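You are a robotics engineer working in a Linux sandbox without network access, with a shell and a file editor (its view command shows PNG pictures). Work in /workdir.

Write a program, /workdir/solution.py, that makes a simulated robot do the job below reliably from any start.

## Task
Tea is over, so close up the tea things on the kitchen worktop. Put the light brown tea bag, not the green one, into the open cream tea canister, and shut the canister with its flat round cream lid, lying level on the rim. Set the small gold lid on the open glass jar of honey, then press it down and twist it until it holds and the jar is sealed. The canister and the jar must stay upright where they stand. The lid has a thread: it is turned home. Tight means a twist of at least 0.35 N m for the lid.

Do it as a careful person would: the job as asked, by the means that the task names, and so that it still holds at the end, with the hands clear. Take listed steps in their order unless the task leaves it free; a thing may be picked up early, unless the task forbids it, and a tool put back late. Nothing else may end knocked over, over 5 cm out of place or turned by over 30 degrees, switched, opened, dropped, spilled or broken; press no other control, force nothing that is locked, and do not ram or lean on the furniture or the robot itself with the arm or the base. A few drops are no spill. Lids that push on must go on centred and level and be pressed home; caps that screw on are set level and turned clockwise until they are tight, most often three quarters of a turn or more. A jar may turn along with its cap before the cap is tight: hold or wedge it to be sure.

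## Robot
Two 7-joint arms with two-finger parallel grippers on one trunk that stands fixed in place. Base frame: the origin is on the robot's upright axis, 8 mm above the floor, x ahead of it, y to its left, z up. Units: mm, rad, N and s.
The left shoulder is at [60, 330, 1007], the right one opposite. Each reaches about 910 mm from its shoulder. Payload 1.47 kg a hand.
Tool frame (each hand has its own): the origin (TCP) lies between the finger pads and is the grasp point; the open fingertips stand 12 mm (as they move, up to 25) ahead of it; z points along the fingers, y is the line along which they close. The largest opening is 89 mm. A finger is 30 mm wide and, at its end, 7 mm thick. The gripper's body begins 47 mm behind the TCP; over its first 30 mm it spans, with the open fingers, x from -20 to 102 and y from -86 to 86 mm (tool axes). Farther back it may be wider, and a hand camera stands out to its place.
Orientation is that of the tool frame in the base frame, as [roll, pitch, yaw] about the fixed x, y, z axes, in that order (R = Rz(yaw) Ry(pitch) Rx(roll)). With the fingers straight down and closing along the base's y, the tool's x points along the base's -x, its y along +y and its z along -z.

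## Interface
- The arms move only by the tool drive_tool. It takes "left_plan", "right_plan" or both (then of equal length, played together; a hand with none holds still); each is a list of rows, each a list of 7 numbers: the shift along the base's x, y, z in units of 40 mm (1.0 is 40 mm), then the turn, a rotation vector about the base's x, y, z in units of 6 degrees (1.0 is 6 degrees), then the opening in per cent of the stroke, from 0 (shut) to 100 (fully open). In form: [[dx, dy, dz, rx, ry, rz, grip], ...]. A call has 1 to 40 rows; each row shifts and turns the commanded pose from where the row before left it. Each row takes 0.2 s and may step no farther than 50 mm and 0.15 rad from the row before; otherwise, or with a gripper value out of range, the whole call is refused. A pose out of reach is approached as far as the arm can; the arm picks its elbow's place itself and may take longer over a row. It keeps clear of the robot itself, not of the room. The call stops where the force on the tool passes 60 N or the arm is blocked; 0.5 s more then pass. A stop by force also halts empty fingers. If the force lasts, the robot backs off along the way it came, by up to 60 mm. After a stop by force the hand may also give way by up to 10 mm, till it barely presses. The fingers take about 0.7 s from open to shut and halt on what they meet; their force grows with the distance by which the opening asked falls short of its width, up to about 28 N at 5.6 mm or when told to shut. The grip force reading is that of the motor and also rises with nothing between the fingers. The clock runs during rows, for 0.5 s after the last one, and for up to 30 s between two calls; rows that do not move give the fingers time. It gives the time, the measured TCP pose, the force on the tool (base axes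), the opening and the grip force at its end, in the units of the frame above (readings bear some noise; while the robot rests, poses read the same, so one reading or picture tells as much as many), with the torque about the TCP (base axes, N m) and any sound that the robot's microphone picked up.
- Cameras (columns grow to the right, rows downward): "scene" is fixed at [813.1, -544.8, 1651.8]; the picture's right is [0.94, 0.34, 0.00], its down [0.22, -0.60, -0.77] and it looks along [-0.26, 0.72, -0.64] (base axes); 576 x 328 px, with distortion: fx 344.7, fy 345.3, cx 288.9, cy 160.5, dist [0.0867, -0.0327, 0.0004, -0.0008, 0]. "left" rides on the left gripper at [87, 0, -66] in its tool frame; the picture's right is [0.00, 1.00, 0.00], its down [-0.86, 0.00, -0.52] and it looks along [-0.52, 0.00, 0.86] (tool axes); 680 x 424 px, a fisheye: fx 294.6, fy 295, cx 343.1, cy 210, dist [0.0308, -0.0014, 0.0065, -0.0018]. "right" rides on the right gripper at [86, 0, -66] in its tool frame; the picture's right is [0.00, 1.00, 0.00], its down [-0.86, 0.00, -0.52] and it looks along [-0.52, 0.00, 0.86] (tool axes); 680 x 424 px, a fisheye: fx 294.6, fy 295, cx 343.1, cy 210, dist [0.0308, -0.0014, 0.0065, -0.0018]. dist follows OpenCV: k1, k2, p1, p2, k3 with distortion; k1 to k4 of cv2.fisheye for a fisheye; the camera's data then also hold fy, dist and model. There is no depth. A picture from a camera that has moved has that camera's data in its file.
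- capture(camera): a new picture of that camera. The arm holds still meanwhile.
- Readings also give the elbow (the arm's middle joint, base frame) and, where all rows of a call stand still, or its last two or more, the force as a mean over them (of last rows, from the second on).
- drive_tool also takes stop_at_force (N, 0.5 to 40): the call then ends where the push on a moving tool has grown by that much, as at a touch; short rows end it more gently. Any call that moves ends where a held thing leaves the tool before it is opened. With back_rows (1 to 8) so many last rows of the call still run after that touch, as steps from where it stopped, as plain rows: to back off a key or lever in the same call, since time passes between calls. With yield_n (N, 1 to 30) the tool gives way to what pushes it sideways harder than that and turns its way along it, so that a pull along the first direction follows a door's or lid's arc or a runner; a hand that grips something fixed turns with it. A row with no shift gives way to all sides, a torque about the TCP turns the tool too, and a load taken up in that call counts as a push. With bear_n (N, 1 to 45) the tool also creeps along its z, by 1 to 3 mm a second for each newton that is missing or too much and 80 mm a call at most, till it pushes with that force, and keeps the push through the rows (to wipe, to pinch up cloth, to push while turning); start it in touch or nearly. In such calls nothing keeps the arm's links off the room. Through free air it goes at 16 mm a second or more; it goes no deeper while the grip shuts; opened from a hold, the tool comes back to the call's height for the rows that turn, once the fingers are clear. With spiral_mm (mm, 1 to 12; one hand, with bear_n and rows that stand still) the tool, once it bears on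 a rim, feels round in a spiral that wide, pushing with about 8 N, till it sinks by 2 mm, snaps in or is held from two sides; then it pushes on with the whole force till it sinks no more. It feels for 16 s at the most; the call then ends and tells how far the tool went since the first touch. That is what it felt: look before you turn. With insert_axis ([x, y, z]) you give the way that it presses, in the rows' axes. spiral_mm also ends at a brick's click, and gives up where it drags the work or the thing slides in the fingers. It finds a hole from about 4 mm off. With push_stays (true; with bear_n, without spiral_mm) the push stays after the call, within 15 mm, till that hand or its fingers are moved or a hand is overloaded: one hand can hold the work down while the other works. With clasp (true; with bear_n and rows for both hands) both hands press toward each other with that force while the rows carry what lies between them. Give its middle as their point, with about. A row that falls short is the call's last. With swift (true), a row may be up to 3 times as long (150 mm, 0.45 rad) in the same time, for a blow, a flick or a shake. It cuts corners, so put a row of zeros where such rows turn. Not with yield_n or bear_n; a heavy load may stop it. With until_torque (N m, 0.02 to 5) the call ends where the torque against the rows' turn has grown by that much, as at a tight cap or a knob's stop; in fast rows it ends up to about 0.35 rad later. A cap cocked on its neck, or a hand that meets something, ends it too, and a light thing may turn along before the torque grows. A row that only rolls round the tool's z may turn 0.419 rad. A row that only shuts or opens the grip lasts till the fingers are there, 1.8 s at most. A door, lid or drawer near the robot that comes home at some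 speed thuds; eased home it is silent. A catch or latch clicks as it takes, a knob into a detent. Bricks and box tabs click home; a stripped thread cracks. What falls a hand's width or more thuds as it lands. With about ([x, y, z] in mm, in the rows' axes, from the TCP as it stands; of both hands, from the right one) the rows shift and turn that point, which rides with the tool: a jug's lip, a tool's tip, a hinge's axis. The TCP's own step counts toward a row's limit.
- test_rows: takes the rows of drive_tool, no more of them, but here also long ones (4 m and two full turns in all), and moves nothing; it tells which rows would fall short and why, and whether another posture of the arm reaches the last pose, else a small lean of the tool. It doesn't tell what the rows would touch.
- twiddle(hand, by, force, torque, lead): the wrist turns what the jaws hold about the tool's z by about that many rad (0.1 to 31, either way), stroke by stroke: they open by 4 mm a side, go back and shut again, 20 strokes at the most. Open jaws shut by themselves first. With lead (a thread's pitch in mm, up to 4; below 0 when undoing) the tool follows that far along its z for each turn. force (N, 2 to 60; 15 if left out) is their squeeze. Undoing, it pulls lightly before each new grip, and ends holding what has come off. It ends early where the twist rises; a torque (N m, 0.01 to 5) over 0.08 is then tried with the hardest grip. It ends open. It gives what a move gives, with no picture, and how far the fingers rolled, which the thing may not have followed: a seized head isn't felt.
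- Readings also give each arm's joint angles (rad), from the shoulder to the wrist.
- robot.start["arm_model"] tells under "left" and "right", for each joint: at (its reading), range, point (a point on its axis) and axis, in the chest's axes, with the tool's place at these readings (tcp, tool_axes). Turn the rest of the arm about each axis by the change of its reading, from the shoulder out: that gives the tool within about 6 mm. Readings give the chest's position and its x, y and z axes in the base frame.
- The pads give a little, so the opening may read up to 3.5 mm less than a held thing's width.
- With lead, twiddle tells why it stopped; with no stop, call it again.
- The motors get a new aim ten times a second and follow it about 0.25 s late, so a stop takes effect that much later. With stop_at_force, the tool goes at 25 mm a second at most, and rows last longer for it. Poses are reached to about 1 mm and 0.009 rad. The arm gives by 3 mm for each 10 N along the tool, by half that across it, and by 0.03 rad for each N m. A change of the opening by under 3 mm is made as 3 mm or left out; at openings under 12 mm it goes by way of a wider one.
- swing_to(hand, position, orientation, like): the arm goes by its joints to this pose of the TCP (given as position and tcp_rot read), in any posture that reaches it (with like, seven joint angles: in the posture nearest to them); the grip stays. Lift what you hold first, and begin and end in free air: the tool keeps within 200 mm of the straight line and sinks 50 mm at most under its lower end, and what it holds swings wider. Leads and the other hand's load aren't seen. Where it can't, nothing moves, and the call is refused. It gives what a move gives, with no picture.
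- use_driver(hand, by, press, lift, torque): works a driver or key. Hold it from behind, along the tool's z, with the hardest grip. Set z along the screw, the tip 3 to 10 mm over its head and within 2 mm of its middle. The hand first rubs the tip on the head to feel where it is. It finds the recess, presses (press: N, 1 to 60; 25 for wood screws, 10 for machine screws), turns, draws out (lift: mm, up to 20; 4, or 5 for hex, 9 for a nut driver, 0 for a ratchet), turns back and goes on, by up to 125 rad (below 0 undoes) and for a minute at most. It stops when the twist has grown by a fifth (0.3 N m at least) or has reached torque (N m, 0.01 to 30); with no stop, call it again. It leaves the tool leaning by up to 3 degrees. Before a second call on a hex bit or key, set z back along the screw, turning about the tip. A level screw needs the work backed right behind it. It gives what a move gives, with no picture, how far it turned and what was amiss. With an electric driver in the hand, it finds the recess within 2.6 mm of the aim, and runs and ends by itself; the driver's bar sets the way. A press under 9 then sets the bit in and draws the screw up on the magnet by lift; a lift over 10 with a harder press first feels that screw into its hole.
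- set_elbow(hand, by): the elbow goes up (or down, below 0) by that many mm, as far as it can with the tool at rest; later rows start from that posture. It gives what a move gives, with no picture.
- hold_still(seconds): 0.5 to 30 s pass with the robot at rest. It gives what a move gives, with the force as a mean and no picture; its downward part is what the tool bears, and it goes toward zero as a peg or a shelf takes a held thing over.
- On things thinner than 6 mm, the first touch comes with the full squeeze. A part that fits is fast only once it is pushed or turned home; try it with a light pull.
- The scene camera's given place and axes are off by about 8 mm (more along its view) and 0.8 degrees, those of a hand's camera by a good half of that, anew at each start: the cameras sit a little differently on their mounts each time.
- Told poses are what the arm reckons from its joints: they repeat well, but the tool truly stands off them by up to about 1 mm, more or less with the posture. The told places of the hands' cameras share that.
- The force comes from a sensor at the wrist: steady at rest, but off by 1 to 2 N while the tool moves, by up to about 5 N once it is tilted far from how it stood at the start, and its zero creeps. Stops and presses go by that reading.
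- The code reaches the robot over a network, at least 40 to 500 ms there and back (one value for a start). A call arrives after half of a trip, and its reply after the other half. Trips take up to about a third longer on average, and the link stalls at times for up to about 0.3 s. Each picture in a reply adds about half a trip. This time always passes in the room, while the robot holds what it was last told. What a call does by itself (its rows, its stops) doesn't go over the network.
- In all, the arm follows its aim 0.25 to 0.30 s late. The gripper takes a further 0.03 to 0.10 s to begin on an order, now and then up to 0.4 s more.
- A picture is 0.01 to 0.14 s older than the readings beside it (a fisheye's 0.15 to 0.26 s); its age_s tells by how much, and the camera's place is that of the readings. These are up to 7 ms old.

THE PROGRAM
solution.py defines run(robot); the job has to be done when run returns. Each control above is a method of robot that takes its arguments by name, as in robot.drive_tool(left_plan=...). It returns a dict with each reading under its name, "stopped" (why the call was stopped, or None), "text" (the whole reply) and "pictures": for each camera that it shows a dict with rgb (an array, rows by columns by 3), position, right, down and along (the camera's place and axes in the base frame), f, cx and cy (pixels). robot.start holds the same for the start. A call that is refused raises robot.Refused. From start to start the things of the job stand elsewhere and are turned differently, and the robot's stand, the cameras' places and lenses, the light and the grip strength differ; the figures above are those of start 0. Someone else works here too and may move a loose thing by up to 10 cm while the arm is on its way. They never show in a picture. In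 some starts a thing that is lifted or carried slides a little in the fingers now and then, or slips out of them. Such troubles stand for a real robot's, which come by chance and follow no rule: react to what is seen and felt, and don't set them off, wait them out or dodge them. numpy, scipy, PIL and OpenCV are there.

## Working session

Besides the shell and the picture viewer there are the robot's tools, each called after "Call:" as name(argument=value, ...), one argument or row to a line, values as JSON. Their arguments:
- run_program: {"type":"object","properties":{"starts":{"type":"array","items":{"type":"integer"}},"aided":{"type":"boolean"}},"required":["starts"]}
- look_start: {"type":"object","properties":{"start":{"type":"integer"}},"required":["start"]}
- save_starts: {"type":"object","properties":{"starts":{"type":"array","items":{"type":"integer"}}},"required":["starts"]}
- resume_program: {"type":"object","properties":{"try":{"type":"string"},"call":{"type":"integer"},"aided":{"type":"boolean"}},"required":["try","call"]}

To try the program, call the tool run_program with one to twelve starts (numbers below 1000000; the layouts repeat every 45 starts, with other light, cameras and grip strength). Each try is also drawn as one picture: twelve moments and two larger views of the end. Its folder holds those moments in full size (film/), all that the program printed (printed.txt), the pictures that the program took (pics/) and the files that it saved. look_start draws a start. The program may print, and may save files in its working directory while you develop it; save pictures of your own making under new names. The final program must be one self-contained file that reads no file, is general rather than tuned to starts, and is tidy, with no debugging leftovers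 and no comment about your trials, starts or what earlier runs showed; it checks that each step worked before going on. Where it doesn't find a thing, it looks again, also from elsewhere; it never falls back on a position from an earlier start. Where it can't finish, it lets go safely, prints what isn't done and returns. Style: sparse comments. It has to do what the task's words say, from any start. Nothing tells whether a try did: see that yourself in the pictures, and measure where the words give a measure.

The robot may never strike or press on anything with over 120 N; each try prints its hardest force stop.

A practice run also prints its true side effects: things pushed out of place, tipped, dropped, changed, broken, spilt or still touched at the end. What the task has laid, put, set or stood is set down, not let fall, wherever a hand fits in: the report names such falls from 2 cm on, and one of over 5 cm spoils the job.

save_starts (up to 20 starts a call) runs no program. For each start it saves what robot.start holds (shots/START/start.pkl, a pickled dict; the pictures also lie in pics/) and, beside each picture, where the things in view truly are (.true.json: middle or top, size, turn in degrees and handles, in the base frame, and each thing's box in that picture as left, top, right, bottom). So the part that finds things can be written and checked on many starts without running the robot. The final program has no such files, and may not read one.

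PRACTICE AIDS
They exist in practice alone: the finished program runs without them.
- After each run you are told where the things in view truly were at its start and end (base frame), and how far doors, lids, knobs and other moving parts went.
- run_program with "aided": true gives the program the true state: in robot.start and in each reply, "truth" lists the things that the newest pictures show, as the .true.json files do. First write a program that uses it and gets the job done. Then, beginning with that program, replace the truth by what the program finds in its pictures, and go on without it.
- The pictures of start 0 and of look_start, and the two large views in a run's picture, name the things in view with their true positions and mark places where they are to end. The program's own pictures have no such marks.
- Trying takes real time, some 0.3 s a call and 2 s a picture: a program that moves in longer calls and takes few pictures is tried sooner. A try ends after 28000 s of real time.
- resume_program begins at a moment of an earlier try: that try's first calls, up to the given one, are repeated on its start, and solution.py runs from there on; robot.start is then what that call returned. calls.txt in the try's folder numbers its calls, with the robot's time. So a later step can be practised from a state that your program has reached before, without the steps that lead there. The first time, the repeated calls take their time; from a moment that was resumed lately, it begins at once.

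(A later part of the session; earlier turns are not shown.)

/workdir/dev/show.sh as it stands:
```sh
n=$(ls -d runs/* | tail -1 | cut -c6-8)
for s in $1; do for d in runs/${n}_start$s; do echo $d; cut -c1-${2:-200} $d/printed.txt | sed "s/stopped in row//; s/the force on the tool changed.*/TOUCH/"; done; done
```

```bash
cd /workdir; sh dev/show.sh 1 230
```

```text
runs/010_start1
swing r t 3.1 [ 430.8 -665.8 1196.5] err [0. 0. 0.] F [-0.3  0.1 -0.2] T [-0.03 -0.05  0.01] op 88.8 0.1 
   TRUTH clover honey jar [504.0, -610.0, 967.0] yaw 161.0 tilt 0 [911.0, 1024.0]
   TRUTH lid [327.0, -692.0, 918.0] yaw -50.0 tilt 0 [911.0, 926.0]
lean 15
 r t 5.1 [ 330.7 -697.8 1065.1] err [-0.53 -0.07  0.46] F [0.1 0.  0.2] T [0.   0.03 0.  ] op 68.1 0.0 
 r t 7.3 [ 330.5 -698.   959.7] err [-0.73 -0.27  0.06] F [-0.2 -0.2  0.2] T [ 0.02 -0.03  0.01] op 68.1 0.0 
   TRUTH clover honey jar [504.0, -610.0, 967.0] yaw 161.0 tilt 0 [911.0, 1024.0]
   TRUTH lid [327.0, -692.0, 918.0] yaw -50.0 tilt 0 [911.0, 926.0]
 r t 9.2 [ 330.3 -698.3  939.1] err [-0.93 -0.57  0.46] F [-0.2  0.2  0. ] T [-0.02 -0.03  0.  ] op 68.1 0.1 
 r t 11.0 [ 330.3 -698.5  939.3] err [-0.93 -0.77  0.66] F [-0.14  0.16 -0.01] T [-0.04 -0.02  0.  ] op 57.3 27.5 
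 r t 13.1 [ 330.6 -698.2 1070. ] err [-0.63 -0.47  1.36] F [-0.2 -0.1  0.2] T [ 0.01 -0.02  0.  ] op 57.3 27.9 
 r t 16.1 [ 511.5 -610.1 1063.3] err [0.38 0.18 1.66] F [ 0.1 -0.1  0.1] T [0.01 0.01 0.01] op 57.3 28.2 
   TRUTH clover honey jar [504.0, -610.0, 967.0] yaw 161.0 tilt 0 [911.0, 1024.0]
   TRUTH lid [504.0, -610.0, 1043.0] yaw 0.0 tilt 1 [1034.0, 1051.0]
corr [ 0.38  0.18 -0.  ]
 r t 17.2 [ 511.1 -609.9 1063. ] err [-0.4   0.2   1.36] F [-0.1 -0.1 -0.1] T [ 0.01 -0.02  0.01] op 57.3 27.5 
 r t 22.7 [ 511.4 -610.5 1043.3] err [-0.1 -0.4  0. ] F [-0.4 -0.2  0.6] T [ 0.06 -0.01  0.01] op 57.3 28.1  24 (right hand): TOUCH
   TRUTH clover honey jar [503.0, -611.0, 968.0] yaw 161.0 tilt 1 [910.0, 1025.0]
   TRUTH lid [504.0, -610.0, 1023.0] yaw 0.0 tilt 1 [1015.0, 1031.0]
 r t 25.1 [ 511.4 -610.7 1043.2] err [-0.1 -0.6  2.9] F [-1.47  0.26  5.53] T [0.12 0.08 0.01] op 57.3 27.5 
   TRUTH clover honey jar [503.0, -611.0, 968.0] yaw 161.0 tilt 1 [910.0, 1025.0]
   TRUTH lid [504.0, -610.0, 1023.0] yaw 0.0 tilt 1 [1015.0, 1031.0]
 r t 28.4 [ 508.1 -616.2 1042.5] err [ 0.4  -0.07  2.2 ] F [-0.8  0.3  3.3] T [ 0.06 -0.11  0.01] op 57.3 27.7 
   TRUTH clover honey jar [504.0, -609.0, 967.0] yaw 158.0 tilt 0 [911.0, 1024.0]
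   TRUTH lid [505.0, -609.0, 1022.0] yaw -60.0 tilt 1 [1014.0, 1030.0]
 r t 30.0 [ 508.3 -615.8 1042.6] err [0.6  0.33 0.12] F [ 0.4 -0.5  0. ] T [-0.07 -0.19  0.  ] op 57.3 26.9 
 r t 31.1 [ 508.2 -615.9 1042.6] err [0.5  0.23 0.12] F [-0.1  -0.07  0.08] T [0.01 0.   0.  ] op 68.1 0.1 
 r t 33.5 [ 511.5 -609.2 1042. ] err [ 0.    0.9  -0.48] F [ 0.1 -0.3  0.1] T [0.04 0.03 0.01] op 68.1 0.1 
 r t 35.3 [ 511.2 -609.7 1042.1] err [-0.3   0.4  -0.38] F [ 0.02 -0.23  0.29] T [ 0.03 -0.01  0.01] op 57.3 28.1 
 r t 37.1 [ 511.5 -609.9 1042.4] err [0.   0.2  3.92] F [-1.96  0.76  7.17] T [0.07 0.14 0.  ] op 57.3 27.7 
 r t 40.0 [ 507.3 -616.4 1041.7] err [-0.4  -0.27  3.22] F [-0.6 -1.6  5.2] T [0.05 0.16 0.03] op 57.3 28.2 
   TRUTH clover honey jar [504.0, -610.0, 967.0] yaw 158.0 tilt 0 [911.0, 1024.0]
   TRUTH lid [503.0, -609.0, 1022.0] yaw -119.0 tilt 0 [1014.0, 1029.0]
 r t 41.2 [ 507.2 -615.4 1041.7] err [-0.5   0.73  0.02] F [ 0.2 -0.5  0.7] T [0.05 0.01 0.  ] op 57.3 27.7 
 r t 42.3 [ 507.  -615.5 1041.6] err [-0.7   0.63 -0.08] F [-0.04 -0.29  0.18] T [ 0.03 -0.04  0.01] op 68.1 0.0 
 r t 44.6 [ 511.1 -609.9 1041.8] err [-0.4   0.2   0.12] F [-0.3  0.1  0.5] T [ 0.02 -0.02  0.  ] op 68.1 0.0 
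 r t 46.5 [ 511.  -609.6 1041.8] err [-0.5   0.5   0.12] F [ 0.07 -0.31  0.16] T [0.04 0.   0.01] op 57.6 28.0 
 r t 48.2 [ 511.2 -609.6 1041.8] err [-0.3   0.5   4.12] F [-2.03  0.52  6.97] T [0.08 0.14 0.01] op 57.6 28.2 
 r t 51.2 [ 507.6 -616.  1041.1] err [-0.1   0.13  3.42] F [ 1.6 -0.2  4.5] T [0.07 0.02 0.  ] op 57.6 28.1 
   TRUTH clover honey jar [504.0, -610.0, 967.0] yaw 157.0 tilt 0 [911.0, 1024.0]
   TRUTH lid [504.0, -609.0, 1021.0] yaw -179.0 tilt 0 [1013.0, 1028.0]
 r t 52.4 [ 507.5 -615.8 1041.1] err [-0.2   0.33  0.02] F [0.  0.  0.5] T [ 0.06 -0.01  0.01] op 57.6 27.7 
 r t 53.5 [ 507.5 -615.8 1041. ] err [-0.2   0.33 -0.08] F [-0.04 -0.23  0.08] T [0.03 0.02 0.01] op 67.5 0.1 
 r t 55.8 [ 511.6 -609.3 1041.2] err [0.1  0.8  0.12] F [ 0.2  0.  -0.1] T [0.01 0.01 0.  ] op 67.5 0.1 
 r t 57.7 [ 511.3 -609.8 1041.2] err [-0.2   0.3   0.12] F [-0.03 -0.15 -0.09] T [0.04 0.   0.02] op 57.3 27.6 
 r t 59.4 [ 511.4 -609.8 1041.4] err [-0.1   0.3   4.32] F [-2.05  0.63  6.75] T [0.03 0.12 0.  ] op 57.3 27.2 
 r t 62.4 [ 507.3 -615.6 1040.5] err [-0.4   0.53  3.42] F [ 0.7 -1.2  5.1] T [0.02 0.05 0.01] op 57.3 28.3 
   TRUTH clover honey jar [504.0, -610.0, 967.0] yaw 157.0 tilt 0 [911.0, 1024.0]
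   TRUTH lid [504.0, -610.0, 1020.0] yaw 121.0 tilt 0 [1013.0, 1028.0]
 r t 63.5 [ 507.4 -615.6 1040.5] err [-0.3   0.53  0.01] F [ 0.7 -0.7  0.2] T [0.04 0.   0.  ] op 57.3 28.1 
 r t 64.7 [ 507.3 -615.6 1040.4] err [-0.4   0.53 -0.09] F [ 0.12 -0.36 -0.02] T [ 0.04 -0.01  0.01] op 68.1 0.0 
 r t 67.0 [ 510.9 -609.1 1040. ] err [-0.6   1.   -0.49] F [-0.1 -0.2  0.1] T [ 0.03 -0.01  0.01] op 68.1 0.1 
 r t 68.9 [ 510.8 -609.1 1040.3] err [-0.7   1.   -0.19] F [-0.04 -0.15  0.11] T [0.04 0.01 0.01] op 57.3 27.8 
 r t 70.6 [ 511.  -609.2 1040.3] err [-0.5   0.9   3.81] F [-1.91  0.9   6.86] T [0.07 0.11 0.01] op 57.3 27.7 
 r t 73.5 [ 507.  -616.5 1039.9] err [-0.7  -0.37  3.41] F [-1.2 -0.3  7. ] T [0.08 0.09 0.09] op 57.3 27.7 
   TRUTH clover honey jar [504.0, -611.0, 967.0] yaw 121.0 tilt 0 [911.0, 1024.0]
   TRUTH lid [504.0, -611.0, 1020.0] yaw 61.0 tilt 0 [1012.0, 1027.0]
 r t 74.7 [ 506.7 -616.1 1039.8] err [-1.    0.03 -0.08] F [ 0.  -1.   0.4] T [-0.01 -0.04  0.02] op 57.3 27.2 
 r t 75.8 [ 506.8 -615.8 1039.6] err [-0.9   0.33 -0.28] F [-0.21 -0.44  0.1 ] T [ 0.05 -0.05  0.02] op 68.4 0.1 
 r t 78.2 [ 510.6 -609.5 1040.1] err [-0.9   0.6   0.22] F [-0.1  0.5  0.2] T [-0.06 -0.02 -0.01] op 68.4 0.1 
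 r t 79.7 [ 510.6 -609.6 1039.9] err [-0.9   0.5   0.02] F [-0.27 -0.13  0.37] T [ 0.01 -0.02  0.01] op 57.6 28.0 
 r t 81.4 [ 510.8 -609.7 1039.9] err [-0.7   0.4   4.02] F [-2.14  0.79  6.98] T [0.09 0.09 0.01] op 57.6 28.4 
 r t 84.5 [ 506.7 -615.9 1039.9] err [-1.    0.23  4.02] F [ 0.2 -1.2  7. ] T [0.06 0.19 0.07] op 57.6 27.8 
   TRUTH clover honey jar [504.0, -610.0, 967.0] yaw 63.0 tilt 0 [911.0, 1024.0]
   TRUTH lid [504.0, -610.0, 1020.0] yaw 2.0 tilt 0 [1012.0, 1027.0]
 r t 85.6 [ 506.7 -616.  1039.9] err [-1.    0.13  0.02] F [ 0.4 -0.9  0.5] T [0.04 0.03 0.02] op 57.6 28.1 
 r t 86.8 [ 506.4 -615.8 1039.8] err [-1.3   0.33 -0.08] F [-0.1  -0.33 -0.02] T [ 0.02 -0.02  0.01] op 67.5 0.0 
 r t 89.1 [ 510.1 -609.  1039.4] err [-1.4   1.1  -0.48] F [-0.1  0.2 -0.2] T [-0.02 -0.02  0.01] op 67.5 0.1 
 r t 91.0 [ 510.  -609.2 1039.6] err [-1.5   0.9  -0.28] F [-0.13 -0.13  0.28] T [ 0.01 -0.02  0.01] op 57.3 27.3 
 r t 92.7 [ 510.3 -609.3 1039.6] err [-1.2   0.8   3.72] F [-2.16  0.7   6.97] T [0.07 0.08 0.01] op 57.3 27.9 
 r t 95.8 [ 506.6 -615.3 1039.7] err [-1.1   0.83  3.82] F [-0.8 -0.5  6.7] T [0.11 0.13 0.08] op 57.3 27.9 
   TRUTH clover honey jar [504.0, -610.0, 967.0] yaw 5.0 tilt 0 [911.0, 1024.0]
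   TRUTH lid [504.0, -610.0, 1020.0] yaw -58.0 tilt 0 [1012.0, 1027.0]
 r t 97.0 [ 506.6 -615.3 1039.7] err [-1.1   0.83  0.02] F [ 0.1 -0.5  0.2] T [ 0.02 -0.01  0.03] op 57.3 27.4 
 r t 98.1 [ 506.6 -615.3 1039.7] err [-1.1   0.83  0.02] F [-0.18 -0.26  0.05] T [ 0.04 -0.02  0.01] op 68.1 0.1 
 r t 100.5 [ 509.7 -609.2 1039.1] err [-1.8   0.9  -0.58] F [ 0.1 -0.2  0.1] T [0.03 0.01 0.02] op 68.1 0.0 
 r t 102.0 [ 509.8 -609.4 1039.5] err [-1.7   0.7  -0.18] F [ 0.14 -0.05  0.16] T [ 0.05 -0.03  0.01] op 57.3 27.5 
 r t 103.7 [ 510.  -609.4 1039.5] err [-1.5   0.7   3.82] F [-2.16  0.59  7.08] T [0.07 0.13 0.  ] op 57.3 27.8 
 r t 106.7 [ 507.1 -615.6 1039.5] err [-0.6   0.53  3.82] F [-1.2 -0.4  6.2] T [-0.1   0.15  0.05] op 57.3 27.8 
   TRUTH clover honey jar [504.0, -610.0, 967.0] yaw -54.0 tilt 0 [911.0, 1024.0]
   TRUTH lid [504.0, -610.0, 1020.0] yaw -117.0 tilt 0 [1012.0, 1027.0]
 r t 107.9 [ 506.7 -615.1 1039.6] err [-1.    1.03  0.1 ] F [-0.1 -1.1  0.4] T [-0.15 -0.02  0.04] op 57.3 28.2 
 r t 109.0 [ 506.5 -614.8 1039.5] err [-1.2   1.33  0.  ] F [-0.19 -0.31 -0.01] T [ 0.01 -0.03  0.01] op 68.4 0.0 
 r t 112.2 [ 510.1 -608.7 1040. ] err [-1.4  1.4  0.5] F [-0.2 -0.2  0. ] T [ 0.04 -0.04  0.02] op 68.4 0.1 
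 r t 113.3 [ 509.8 -610.8 1065.4] err [-1.39  1.13  0.9 ] F [-0.1 -0.3  0.3] T [ 0.05 -0.01  0.02] op 68.4 0.1 
 r t 115.2 [ 509.9 -610.9 1064.5] err [-1.29  1.03  0.  ] F [-0.05 -0.22 -0.08] T [ 0.03 -0.01  0.02] op 40.5 0.1 
   TRUTH clover honey jar [504.0, -609.0, 967.0] yaw -54.0 tilt 0 [911.0, 1024.0]
   TRUTH lid [504.0, -609.0, 1020.0] yaw -117.0 tilt 0 [1012.0, 1027.0]
 r t 116.4 [ 509.7 -610.9 1060.3] err [-2.34  0.59 -0.23] F [-0.1 -0.4  0.1] T [ 0.06 -0.02  0.02] op 40.5 0.0 
 r t 119.0 [ 510.4 -610.6 1054.3] err [-1.64  0.89  0.  ] F [-0.4  0.   0.8] T [ 0.03 -0.01  0.01] op 40.5 0.1  10 (right hand): TOUCH
 r t 121.8 [ 510.5 -610.7 1053.8] err [-1.54  0.79  5.5 ] F [-1.79 -0.13  9.91] T [0.11 0.11 0.04] op 40.8 1.3 
 r t 123.7 [ 510.8 -612.1 1054.1] err [-0.69  0.75  5.8 ] F [ 0.5 -0.5  9.5] T [0.02 0.05 0.08] op 40.8 1.0 
   TRUTH clover honey jar [505.0, -610.0, 967.0] yaw -63.0 tilt 0 [911.0, 1024.0]
   TRUTH lid [505.0, -610.0, 1020.0] yaw -127.0 tilt 0 [1012.0, 1027.0]
 r t 126.3 [ 510.8 -612.9 1054.3] err [-0.69 -0.05 10.  ] F [-1.38 -0.63 15.37] T [0.09 0.1  0.04] op 36.3 2.5 
 r t 128.2 [ 511.  -613.6 1054.2] err [0.3  0.49 9.9 ] F [-0.7 -0.1 15.6] T [0.11 0.16 0.12] op 36.3 2.7 
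   TRUTH clover honey jar [506.0, -609.0, 967.0] yaw -66.0 tilt 0 [911.0, 1024.0]
   TRUTH lid [506.0, -609.0, 1020.0] yaw -137.0 tilt 0 [1012.0, 1027.0]
 r t 130.8 [ 511.1 -613.7 1054. ] err [ 0.4   0.39 13.7 ] F [-2.16  0.15 21.91] T [0.09 0.24 0.07] op 36.9 3.6 
 r t 132.7 [ 510.9 -614.7 1054.1] err [ 1.18  0.48 13.8 ] F [-0.3 -0.2 21.1] T [0.09 0.13 0.17] op 36.9 3.4 
   TRUTH clover honey jar [507.0, -609.0, 967.0] yaw -76.0 tilt 0 [911.0, 1024.0]
   TRUTH lid [507.0, -609.0, 1020.0] yaw -147.0 tilt 0 [1012.0, 1027.0]
 r t 135.3 [ 510.8 -614.8 1054. ] err [ 1.08  0.38 17.7 ] F [-1.36  0.01 27.36] T [0.15 0.16 0.11] op 37.5 5.2 
 r t 137.2 [ 509.8 -616.6 1053.8] err [ 1.24 -0.52 17.5 ] F [-0.1 -1.2 27.1] T [0.15 0.2  0.21] op 38.1 6.6 
   TRUTH clover honey jar [508.0, -610.0, 967.0] yaw -86.0 tilt 0 [911.0, 1024.0]
   TRUTH lid [508.0, -610.0, 1020.0] yaw -157.0 tilt 0 [1012.0, 1027.0]
 r t 139.8 [ 509.9 -616.8 1053.6] err [ 1.34 -0.72 21.3 ] F [-2.61  0.24 32.39] T [0.2  0.24 0.14] op 38.4 8.5 
 r t 142.2 [ 508.7 -617.3 1053. ] err [ 1.44 -0.54 20.7 ] F [-1.6 -1.1 32.2] T [0.27 0.13 0.26] op 39.9 8.7 
   TRUTH clover honey jar [509.0, -610.0, 967.0] yaw -96.0 tilt 0 [911.0, 1024.0]
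   TRUTH lid [509.0, -610.0, 1020.0] yaw -167.0 tilt 0 [1012.0, 1027.0]
 r t 144.3 [ 505.8 -615.8 1058. ] err [0. 0. 0.] F [-0.7 -0.4  0.1] T [ 0.06 -0.1   0.03] op 40.5 0.1  6 (right hand): the held thing left the tool; the commanded pose is now the measured one
   TRUTH clover honey jar [508.0, -609.0, 967.0] yaw -96.0 tilt 0 [911.0, 1024.0]
   TRUTH lid [508.0, -609.0, 1020.0] yaw -166.0 tilt 0 [1012.0, 1027.0]
```

```bash
cd /workdir && sh dev/show.sh 2 170 | head -42 | tail -32; grep TRUTH runs/010_start2/printed.txt | sed -n 13,32p
```

```text
 r t 11.7 [ 743.4 -173.6  946.3] err [-0.44  0.75 -0.21] F [ 0.14 -0.18  0.14] T [0.01 0.04 0.02] op 57.5 25.9 
 r t 14.0 [ 742.8 -173.4 1076.4] err [-1.04  0.95 -0.11] F [-0.1  0.   0.1] T [0.01 0.01 0.01] op 57.5 25.8 
 r t 17.2 [ 698.4   26.5 1069.6] err [-0.1   1.    0.09] F [-0.1  0.   0. ] T [-0.02 -0.02  0.  ] op 57.5 25.9 
   TRUTH clover honey jar [697.0, 23.0, 974.0] yaw -70.0 tilt 0 [918.0, 1031.0]
   TRUTH lid [697.0, 24.0, 1048.0] yaw 49.0 tilt 0 [1040.0, 1056.0]
corr [-0.1  0.  -0. ]
 r t 18.5 [ 698.2   26.7 1069.4] err [-0.2   1.2  -0.11] F [ 0.  -0.1  0. ] T [-0.01 -0.01  0.01] op 57.5 25.9 
 r t 22.5 [ 698.    26.5 1059.4] err [-0.4  1.   0. ] F [0.  0.  0.8] T [-0.02  0.    0.01] op 57.5 25.9  17 (right hand): TOUCH
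   TRUTH clover honey jar [696.0, 22.0, 974.0] yaw -70.0 tilt 0 [918.0, 1031.0]
   TRUTH lid [696.0, 24.0, 1038.0] yaw 49.0 tilt 0 [1031.0, 1046.0]
 r t 25.0 [ 698.    26.3 1059.4] err [-0.4  0.8  3. ] F [0.37 0.11 3.92] T [-0.09 -0.02  0.01] op 57.5 25.6 
   TRUTH clover honey jar [696.0, 22.0, 974.0] yaw -70.0 tilt 0 [918.0, 1031.0]
   TRUTH lid [696.0, 24.0, 1038.0] yaw 49.0 tilt 0 [1030.0, 1046.0]
 r t 28.3 [ 699.9   23.9 1059.5] err [0.09 0.95 3.1 ] F [-0.5  0.   3.9] T [-0.06  0.07  0.01] op 57.5 26.1 
   TRUTH clover honey jar [679.0, 18.0, 974.0] yaw -76.0 tilt 0 [918.0, 1031.0]
   TRUTH lid [697.0, 24.0, 1038.0] yaw -11.0 tilt 0 [1030.0, 1046.0]
 r t 29.6 [ 699.7   23.4 1059.5] err [-0.11  0.45 -0.  ] F [-0.1  0.   0.9] T [-0.03  0.03  0.01] op 57.5 26.2 
 r t 30.8 [ 699.7   23.5 1059.3] err [-0.11  0.55 -0.2 ] F [-0.03  0.02  0.24] T [0.   0.02 0.01] op 67.6 0.2 
 r t 33.3 [ 698.3   27.2 1059.2] err [-0.1  1.7 -0.3] F [ 0.1  0.  -0.3] T [0. 0. 0.] op 67.6 0.0 
 r t 35.0 [ 698.5   26.3 1059.7] err [0.1 0.8 0.2] F [0.02 0.   0.53] T [-0.01 -0.02  0.01] op 0.0 19.9 
 r t 36.8 [ 698.4   26.2 1059.7] err [0.  0.7 4.2] F [0.29 0.34 5.26] T [-0.03 -0.02  0.01] op 0.0 19.2 
 r t 39.8 [ 699.5   23.5 1060. ] err [-0.31  0.55  4.5 ] F [-0.5 -0.2  6.4] T [-0.02  0.07 -0.01] op 0.0 19.8 
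   TRUTH clover honey jar [673.0, 23.0, 974.0] yaw -80.0 tilt 0 [918.0, 1031.0]
   TRUTH lid [766.0, 55.0, 925.0] yaw -142.0 tilt 180 [918.0, 933.0]
 r t 41.1 [ 699.3   23.4 1060.1] err [-0.51  0.45  0.11] F [-0.1 -0.2  1.2] T [-0.01  0.04  0.  ] op 0.0 20.1 
 r t 42.6 [ 699.3   23.6 1059.6] err [-0.51  0.65 -0.39] F [ 0.07 -0.13  0.48] T [0.   0.05 0.02] op 68.0 0.0 
 r t 45.1 [ 698.    26.1 1060. ] err [-0.4   0.6   0.01] F [-0.1  0.   0.1] T [-0.02 -0.01  0.  ] op 68.0 0.2 
 r t 46.9 [ 698.    26.3 1059.4] err [-0.4   0.8  -0.59] F [-0.06 -0.08  0.19] T [-0.01  0.    0.02] op 1.3 21.6 
 r t 48.7 [ 698.    26.3 1059.3] err [-0.4   0.8   3.31] F [0.23 0.16 3.74] T [-0.05  0.01  0.01] op 0.8 21.0 
 r t 50.8 [ 699.    25.7 1059.9] err [0. 0. 0.] F [-0.1 -0.1  0.9] T [-0.04  0.02  0.01] op 0.0 19.6  5 (right hand): the held thing left the tool; the comm
   TRUTH clover honey jar [679.0, 39.0, 974.0] yaw -84.0 tilt 0 [918.0, 1031.0]
   TRUTH lid [766.0, 55.0, 925.0] yaw -142.0 tilt 180 [918.0, 933.0]
   TRUTH clover honey jar [673.0, 23.0, 974.0] yaw -80.0 tilt 0 [918.0, 1031.0]
   TRUTH lid [766.0, 55.0, 925.0] yaw -142.0 tilt 180 [918.0, 933.0]
   TRUTH clover honey jar [679.0, 39.0, 974.0] yaw -84.0 tilt 0 [918.0, 1031.0]
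   TRUTH lid [766.0, 55.0, 925.0] yaw -142.0 tilt 180 [918.0, 933.0]
   TRUTH clover honey jar [689.0, 24.0, 974.0] yaw -85.0 tilt 0 [918.0, 1031.0]
   TRUTH lid [766.0, 55.0, 925.0] yaw -142.0 tilt 180 [918.0, 933.0]
   TRUTH clover honey jar [697.0, 23.0, 974.0] yaw -144.0 tilt 0 [918.0, 1031.0]
   TRUTH lid [766.0, 55.0, 925.0] yaw -142.0 tilt 180 [918.0, 933.0]
   TRUTH clover honey jar [697.0, 23.0, 974.0] yaw 156.0 tilt 0 [918.0, 1031.0]
   TRUTH lid [766.0, 55.0, 925.0] yaw -142.0 tilt 180 [918.0, 933.0]
   TRUTH clover honey jar [696.0, 23.0, 974.0] yaw 97.0 tilt 0 [918.0, 1031.0]
   TRUTH lid [766.0, 55.0, 925.0] yaw -142.0 tilt 180 [918.0, 933.0]
   TRUTH clover honey jar [696.0, 23.0, 974.0] yaw 37.0 tilt 0 [917.0, 1031.0]
   TRUTH lid [766.0, 55.0, 925.0] yaw -142.0 tilt 180 [918.0, 933.0]
   TRUTH clover honey jar [695.0, 23.0, 974.0] yaw 37.0 tilt 0 [918.0, 1031.0]
   TRUTH lid [766.0, 55.0, 925.0] yaw -142.0 tilt 180 [918.0, 933.0]
   TRUTH clover honey jar [719.0, 16.0, 974.0] yaw -11.0 tilt 0 [918.0, 1031.0]
   TRUTH lid [777.0, 61.0, 925.0] yaw -140.0 tilt 171 [911.0, 938.0]
   TRUTH clover honey jar [714.0, 22.0, 974.0] yaw -20.0 tilt 0 [918.0, 1031.0]
   TRUTH lid [777.0, 61.0, 925.0] yaw -140.0 tilt 171 [911.0, 938.0]
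```

```bash
cd /workdir; ls; ls dev runs; cat dev/lib0.py; cat dev/cam.py; cat dev/show.sh; cat dev/mont.py
```

```text
dev
pics
runs
shots
solution.py
start0
dev:
cam.py
lib0.py
lst.py
mont.py
reach.py
show.sh
t.py

runs:
004_start0
005_start0
006_start0
006_start2
006_start3
007_start2
007_start3
008_start0
009_start0
010_start1
010_start2
import numpy as np, cv2, pickle
from scipy.spatial.transform import Rotation as Rot
np.set_printoptions(precision=2,suppress=True,linewidth=200)
UP=np.array([0,0,1.])
def unit(v): v=np.asarray(v,float); return v/np.linalg.norm(v)
def rot(axis,deg): return Rot.from_rotvec(unit(axis)*np.radians(deg)).as_matrix()
def attitude(heading,lean,roll=0.):
    a=np.radians(lean)
    R=np.array([[np.cos(a),0,np.sin(a)],[0,-1,0],[np.sin(a),0,-np.cos(a)]])
    return rot(UP,heading)@R@rot(UP,roll)
def tip(mm): return 11.6+np.sqrt(55**2-(mm/2-9)**2)-42.04
class Arm:
    def __init__(s,robot,side):
        s.robot=robot;s.side=side
        s.shoulder=np.array([60,330 if side=='left' else -330,1007.])
        s.read(robot.start);s.grip=s.opening/.89;s.sync()
    def sync(s): s.cp=s.p.copy();s.cR=s.R.copy()
    def read(s,r):
        k=s.side+'_';s.r=r
        s.p=np.array(r[k+'position']);s.R=Rot.from_euler('xyz',r[k+'tcp_rot']).as_matrix()
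        s.F=np.array(r.get(k+'mean force',r[k+'ft_force']));s.T=np.array(r[k+'ft_torque']);s.opening=r[k+'opening'];s.q=np.array(r[k+'joint angles'])
        return r
    def heading(s,p): return np.degrees(np.arctan2(p[1]-s.shoulder[1],p[0]-s.shoulder[0]))
    def slack(s,p,R):
        v=p-R[:,2]*247-s.shoulder;a=v@R[:,2]
        return 648.8-np.hypot(a,np.sqrt(v@v-a*a)-76)
    def log(s,tag=''):
        extra=[l for l in s.r['text'].split('\n') if not l.startswith(('left','right','chest','t:','stops so'))]
        print(tag,s.side[0],'t %.1f'%s.r['t'],s.p,'err',s.p-s.cp,'F',s.F,'T',s.T,'op',s.opening,s.r[s.side+'_gripper_force'],' | '.join(extra))
    def move(s,p=None,R=None,mm=None,step=40,turn=.14,wait=0,pivot=None,**kw):
        if mm is not None: s.grip=min(100,mm/.89)
        p=s.cp if p is None else np.asarray(p,float);R=s.cR if R is None else R
        c=np.zeros(3) if pivot is None else np.asarray(pivot,float)
        p0,R0=s.cp,s.cR
        d=p+R@c-p0-R0@c;w=Rot.from_matrix(R@R0.T).as_rotvec()
        n=int(min(40-wait,max(1,np.ceil(np.linalg.norm(p-p0)/step),np.ceil(np.linalg.norm(w)/turn))))
        at=lambda f:(p0+R0@c+d*f-Rot.from_rotvec(w*f).as_matrix()@R0@c,Rot.from_rotvec(w*f).as_matrix()@R0)
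        rows=[[*map(float,(at((i+1)/n)[0]-at(i/n)[0])/40),*map(float,np.degrees(w)/n/6),float(min(100,s.grip))] for i in range(n)]
        r=s.read(s.robot.drive_tool(**{s.side+'_plan':rows+[[0]*6+[min(100,s.grip)]]*wait},**kw))
        s.cp,s.cR=p,R
        if r['stopped']:
            if "row's line" in r['stopped']:
                f=(s.p-p0)@d/(d@d) if d@d>1 else Rot.from_matrix(s.R@R0.T).as_rotvec()@w/(w@w)
                s.cp,s.cR=at(f)
            else: s.sync()
        s.log();return r
    def swing(s,p,R,like=(0,0,0,1.4,0,.6,0)):
        r=s.read(s.robot.swing_to(hand=s.side,position=list(map(float,p)),orientation=list(map(float,Rot.from_matrix(R).as_euler('xyz'))),like=list(map(float,like))));s.sync();s.log('swing');return r
N='tea canister lid';B='breakfast tea bag';C='tea canister';J='clover honey jar';G='lid'
TR={}
def tr(r,*names):
    for t in r['truth']:
        TR[t['name']]=t
        if t['name'] in names: print('   TRUTH',t['name'],t['centre'],'yaw',t['yaw'],'tilt',t['tilt'],t['foot_top_z'])
def foot(n): return np.array(TR[n]['centre'][:2]+[TR[n]['foot_top_z'][0]])
import json,numpy as np,cv2
def load(path):
    d=json.load(open(path.replace('.png','.json')))
    d['rgb']=cv2.imread(path)[:,:,::-1].copy()
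    for k in ['position','right','down','along','dist']: d[k]=np.array(d[k],float)
    return d
def project(c,P):
    q=(np.asarray(P,float)-c['position'])@np.array([c['right'],c['down'],c['along']]).T
    x,y,z=q[...,0],q[...,1],q[...,2];k=c['dist']
    if c['model']=='fisheye':
        r=np.hypot(x,y)+1e-9;t=np.arctan2(r,z);t2=t*t
        s=t*(1+t2*(k[0]+t2*(k[1]+t2*(k[2]+t2*k[3]))))/r
        u,v=x*s,y*s
    else:
        x=x/z;y=y/z;r2=x*x+y*y;s=1+r2*(k[0]+r2*(k[1]+r2*k[4]))
        u=x*s+2*k[2]*x*y+k[3]*(r2+2*x*x);v=y*s+k[2]*(r2+2*y*y)+2*k[3]*x*y
    return np.stack([c['cx']+c['f']*u,c['cy']+c['fy']*v],-1)
def circ(c,r,z,n=90):
    a=np.linspace(0,2*np.pi,n,endpoint=False)
    return np.stack([c[0]+r*np.cos(a),c[1]+r*np.sin(a),z+0*a],-1)
def crop(c,P,half,S,curves=(),col=(0,255,0)):
    u,v=project(c,P);u0,v0=int(u-half),int(v-half)
    M=np.array([[S,0,-u0*S],[0,S,-v0*S]],float)
    im=cv2.warpAffine(c['rgb'][:,:,::-1],M,(int(2*half*S),int(2*half*S)),flags=cv2.INTER_CUBIC)
    for cu in curves:
        for x,y in project(c,cu): cv2.circle(im,(int(round((x-u0)*S)),int(round((y-v0)*S))),1,col,-1)
    return im
n=$(ls -d runs/* | tail -1 | cut -c6-8)
for s in $1; do for d in runs/${n}_start$s; do echo $d; cut -c1-${2:-200} $d/printed.txt | sed "s/stopped in row//; s/the force on the tool changed.*/TOUCH/"; done; done
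import sys,cv2,numpy as np
def mont(files,cols,out,scale=1.0,labels=None):
    ims=[cv2.imread(f) if isinstance(f,str) else f for f in files]
    ims=[cv2.resize(i,None,fx=scale,fy=scale,interpolation=cv2.INTER_CUBIC if scale>1 else cv2.INTER_AREA) for i in ims]
    h=max(i.shape[0] for i in ims);w=max(i.shape[1] for i in ims)
    rows=(len(ims)+cols-1)//cols
    M=np.zeros((rows*h,cols*w,3),np.uint8)
    for k,i in enumerate(ims):
        i=i.copy()
        if labels: cv2.putText(i,str(labels[k]),(4,16),0,0.55,(0,255,0),2)
        M[k//cols*h:k//cols*h+i.shape[0],k%cols*w:k%cols*w+i.shape[1]]=i
    cv2.imwrite(out,M)
if __name__=='__main__':
    mont(sys.argv[4:],int(sys.argv[2]),sys.argv[1],float(sys.argv[3]),[f[-28:] for f in sys.argv[4:]])
```

View /workdir/start0/pics/000_scene.png

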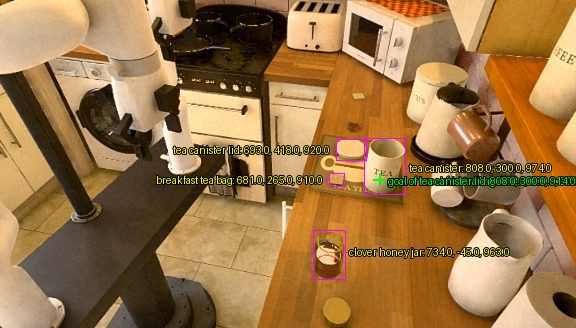

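```bash
cd /workdir; ls runs/004_start0/pics runs/007_start2/pics runs/007_start3/pics runs/010_start1/pics runs/006_start2/pics | grep -v json; cat runs/006_start2/printed.txt | cut -c1-220 | head -40; cat start0/pics/000_scene.json | head -50
```

```text
runs/004_start0/pics:
000_left.png
000_right.png
000_scene.png
002_left.png
005_right.png
007_left.png
011_left.png
015_left.png
017_right.png
021_right.png
025_right.png

runs/006_start2/pics:
000_left.png
000_right.png
000_scene.png
006_left.png
009_left.png
013_left.png
017_left.png
022_left.png
025_left.png
029_left.png
034_left.png
039_left.png
041_left.png
045_left.png
050_left.png

runs/007_start2/pics:
000_left.png
000_right.png
000_scene.png
005_left.png
008_left.png
014_left.png
016_left.png
018_left.png
022_left.png
024_left.png
027_left.png
029_left.png
032_left.png
035_left.png
038_left.png

runs/007_start3/pics:
000_left.png
000_right.png
000_scene.png
005_left.png
010_left.png
012_left.png
015_left.png
018_left.png
020_left.png
023_left.png
025_left.png
028_left.png
031_left.png
034_left.png

runs/010_start1/pics:
000_left.png
000_right.png
000_scene.png
002_right.png
006_right.png
013_right.png
017_right.png
019_right.png
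022_right.png
031_right.png
039_right.png
048_right.png
057_right.png
066_right.png
075_right.png
084_right.png
091_right.png
097_right.png
101_right.png
104_right.png
108_right.png
111_right.png
114_right.png
swing left t 3.3 [ 560.4  330.  1199.7] F [-0.1  0.2  0.2] T [-0.02  0.01 -0.02] op 88.8 0.1 
   TRUTH {'name': 'tea canister lid', 'centre': [692.0, 393.0, 931.0], 'size': [100.0, 100.0, 26.0], 'yaw': 3.0, 'tilt': 0, 'foot_top_z': [918.0, 944.0]}
CASE 35 19.5 84
 left t 5.4 [639.7 387.4 988.1] F [-0.5  0.1  0. ] T [ 0.   -0.07 -0.01] op 88.8 0.0 
 left t 7.2 [640.2 388.2 939. ] F [-0.5  0.  -0.1] T [-0.01 -0.07 -0.01] op 88.8 0.1 
 left t 9.3 [652.7 388.7 939.6] F [ 0.2  0.1 -0.2] T [-0.01  0.   -0.01] op 88.8 0.1 
   TRUTH {'name': 'tea canister lid', 'centre': [693.0, 392.0, 931.0], 'size': [100.0, 100.0, 26.0], 'yaw': 3.0, 'tilt': 0, 'foot_top_z': [918.0, 944.0]}
 left t 11.6 [652.7 388.8 939.1] F [-0.1  0.3  0. ] T [-0.04 -0.01 -0.02] op 84.0 0.0 
   TRUTH {'name': 'tea canister lid', 'centre': [711.0, 396.0, 931.0], 'size': [100.0, 100.0, 26.0], 'yaw': 5.0, 'tilt': 0, 'foot_top_z': [918.0, 944.0]}
 left t 14.1 [652.5 388.6 951.3] F [-0.3 -0.3 -0.1] T [ 0.03 -0.04  0.01] op 84.0 0.0 
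 left t 24.8 [652.5 388.6 951.1] F [-0.4  0.   0. ] T [ 0.   -0.05 -0.01] op 84.0 0.2 
[-0.34, -0.14, -0.16]
   TRUTH {'name': 'tea canister lid', 'centre': [711.0, 396.0, 931.0], 'size': [100.0, 100.0, 26.0], 'yaw': 5.0, 'tilt': 0, 'foot_top_z': [918.0, 944.0]}
 left t 26.7 [652.5 388.9 939.3] F [-0.2 -0.2  0.2] T [ 0.02 -0.01  0.01] op 84.0 0.1 
 left t 27.9 [652.4 389.  939.1] F [-0.3 -0.4  0.2] T [ 0.04 -0.01  0.02] op 88.8 0.1 
 left t 29.0 [651.9 389.1 988.8] F [ 0.1  0.8 -0.2] T [-0.08  0.   -0.07] op 88.8 0.0 
   TRUTH {'name': 'tea canister lid', 'centre': [711.0, 396.0, 931.0], 'size': [100.0, 100.0, 26.0], 'yaw': 5.0, 'tilt': 0, 'foot_top_z': [918.0, 944.0]}
CASE 35 19.5 0
 left t 30.5 [659.5 390.  989.1] F [-0.2  0.  -0.2] T [ 0.   -0.04  0.  ] op 88.8 0.1 
 left t 32.4 [659.6 390.6 938.6] F [-0.2  0.   0. ] T [ 0.   -0.03  0.  ] op 88.8 0.0 
 left t 34.4 [671.2 392.4 939.3] F [ 0.  -0.3  0.2] T [0.03 0.03 0.02] op 88.8 0.1 
   TRUTH {'name': 'tea canister lid', 'centre': [712.0, 396.0, 931.0], 'size': [100.0, 100.0, 26.0], 'yaw': 5.0, 'tilt': 0, 'foot_top_z': [918.0, 944.0]}
 left t 37.3 [672.7 391.9 945.6] F [0.  0.2 9. ] T [ 0.01 -0.04 -0.02] op 0.0 20.0 
   TRUTH {'name': 'tea canister lid', 'centre': [777.0, 409.0, 930.0], 'size': [100.0, 100.0, 26.0], 'yaw': 12.0, 'tilt': 0, 'foot_top_z': [917.0, 943.0]}
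 left t 39.1 [670.4 392.2 950.7] F [-0.1 -0.1  0.2] T [0.01 0.   0.  ] op 0.0 20.9 stopped in row 5 (left hand): the held thing left the tool; the commanded pose is now the measured one
 left t 49.8 [670.4 392.3 950.7] F [-0.3 -0.1  0.3] T [ 0.   -0.01 -0.01] op 0.0 21.1 
[-0.16, -0.19, 0.12]
   TRUTH {'name': 'tea canister lid', 'centre': [775.0, 410.0, 931.0], 'size': [100.0, 100.0, 26.0], 'yaw': 12.0, 'tilt': 0, 'foot_top_z': [918.0, 944.0]}
 left t 51.7 [672.  392.6 945.6] F [-1.1  0.3  8.6] T [ 0.01 -0.05 -0.02] op 0.0 20.1 
 left t 53.7 [671.8 392.6 945.1] F [-0.1 -0.1  0. ] T [ 0.02 -0.02  0.01] op 88.8 0.1 
 left t 54.8 [670.1 392.8 988.3] F [-0.3  0.2 -0.4] T [ 0.   -0.06 -0.01] op 88.8 0.0 
   TRUTH {'name': 'tea canister lid', 'centre': [776.0, 401.0, 931.0], 'size': [100.0, 100.0, 26.0], 'yaw': 14.0, 'tilt': 0, 'foot_top_z': [918.0, 944.0]}
CASE 0 6 0
 left t 57.0 [728.7 394.6 985.4] F [-0.5 -0.5 -0.7] T [ 0.04 -0.08 -0.01] op 88.8 0.0 
 left t 58.8 [727.8 397.  937. ] F [-0.2  0.1 -0.4] T [-0.02 -0.03  0.  ] op 88.8 0.1 
 left t 60.9 [740.9 397.8 935.3] F [-0.1  0.3 -0.3] T [-0.05 -0.02  0.01] op 88.8 0.0 
   TRUTH {'name': 'tea canister lid', 'centre': [778.0, 401.0, 931.0], 'size': [100.0, 100.0, 26.0], 'yaw': 13.0, 'tilt': 0, 'foot_top_z': [918.0, 944.0]}
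 left t 63.6 [741.  398.4 941.1] F [0.1 0.6 6.1] T [-0.03  0.11  0.  ] op 0.0 19.8 
   TRUTH {'name': 'tea canister lid', 'centre': [828.0, 422.0, 930.0], 'size': [100.0, 100.0, 26.0], 'yaw': 35.0, 'tilt': 0, 'foot_top_z': [917.0, 943.0]}
 left t 65.3 [740.7 398.4 946.4] F [ 0.1  0.3 -0.2] T [-0.04  0.01  0.  ] op 0.0 21.0 stopped in row 4 (left hand): the held thing left the tool; the commanded pose is now the measured one
{"position": [813.1, -544.8, 1651.8], "right": [0.9402, 0.3407, 0.0], "down": [0.2175, -0.6003, -0.7696], "along": [-0.2622, 0.7236, -0.6385], "f": 344.7, "cx": 288.9, "cy": 160.5, "fy": 345.3, "dist": [0.0867, -0.0327, 0.0004, -0.0008, 0], "model": "radial", "age_s": 0.101}
```

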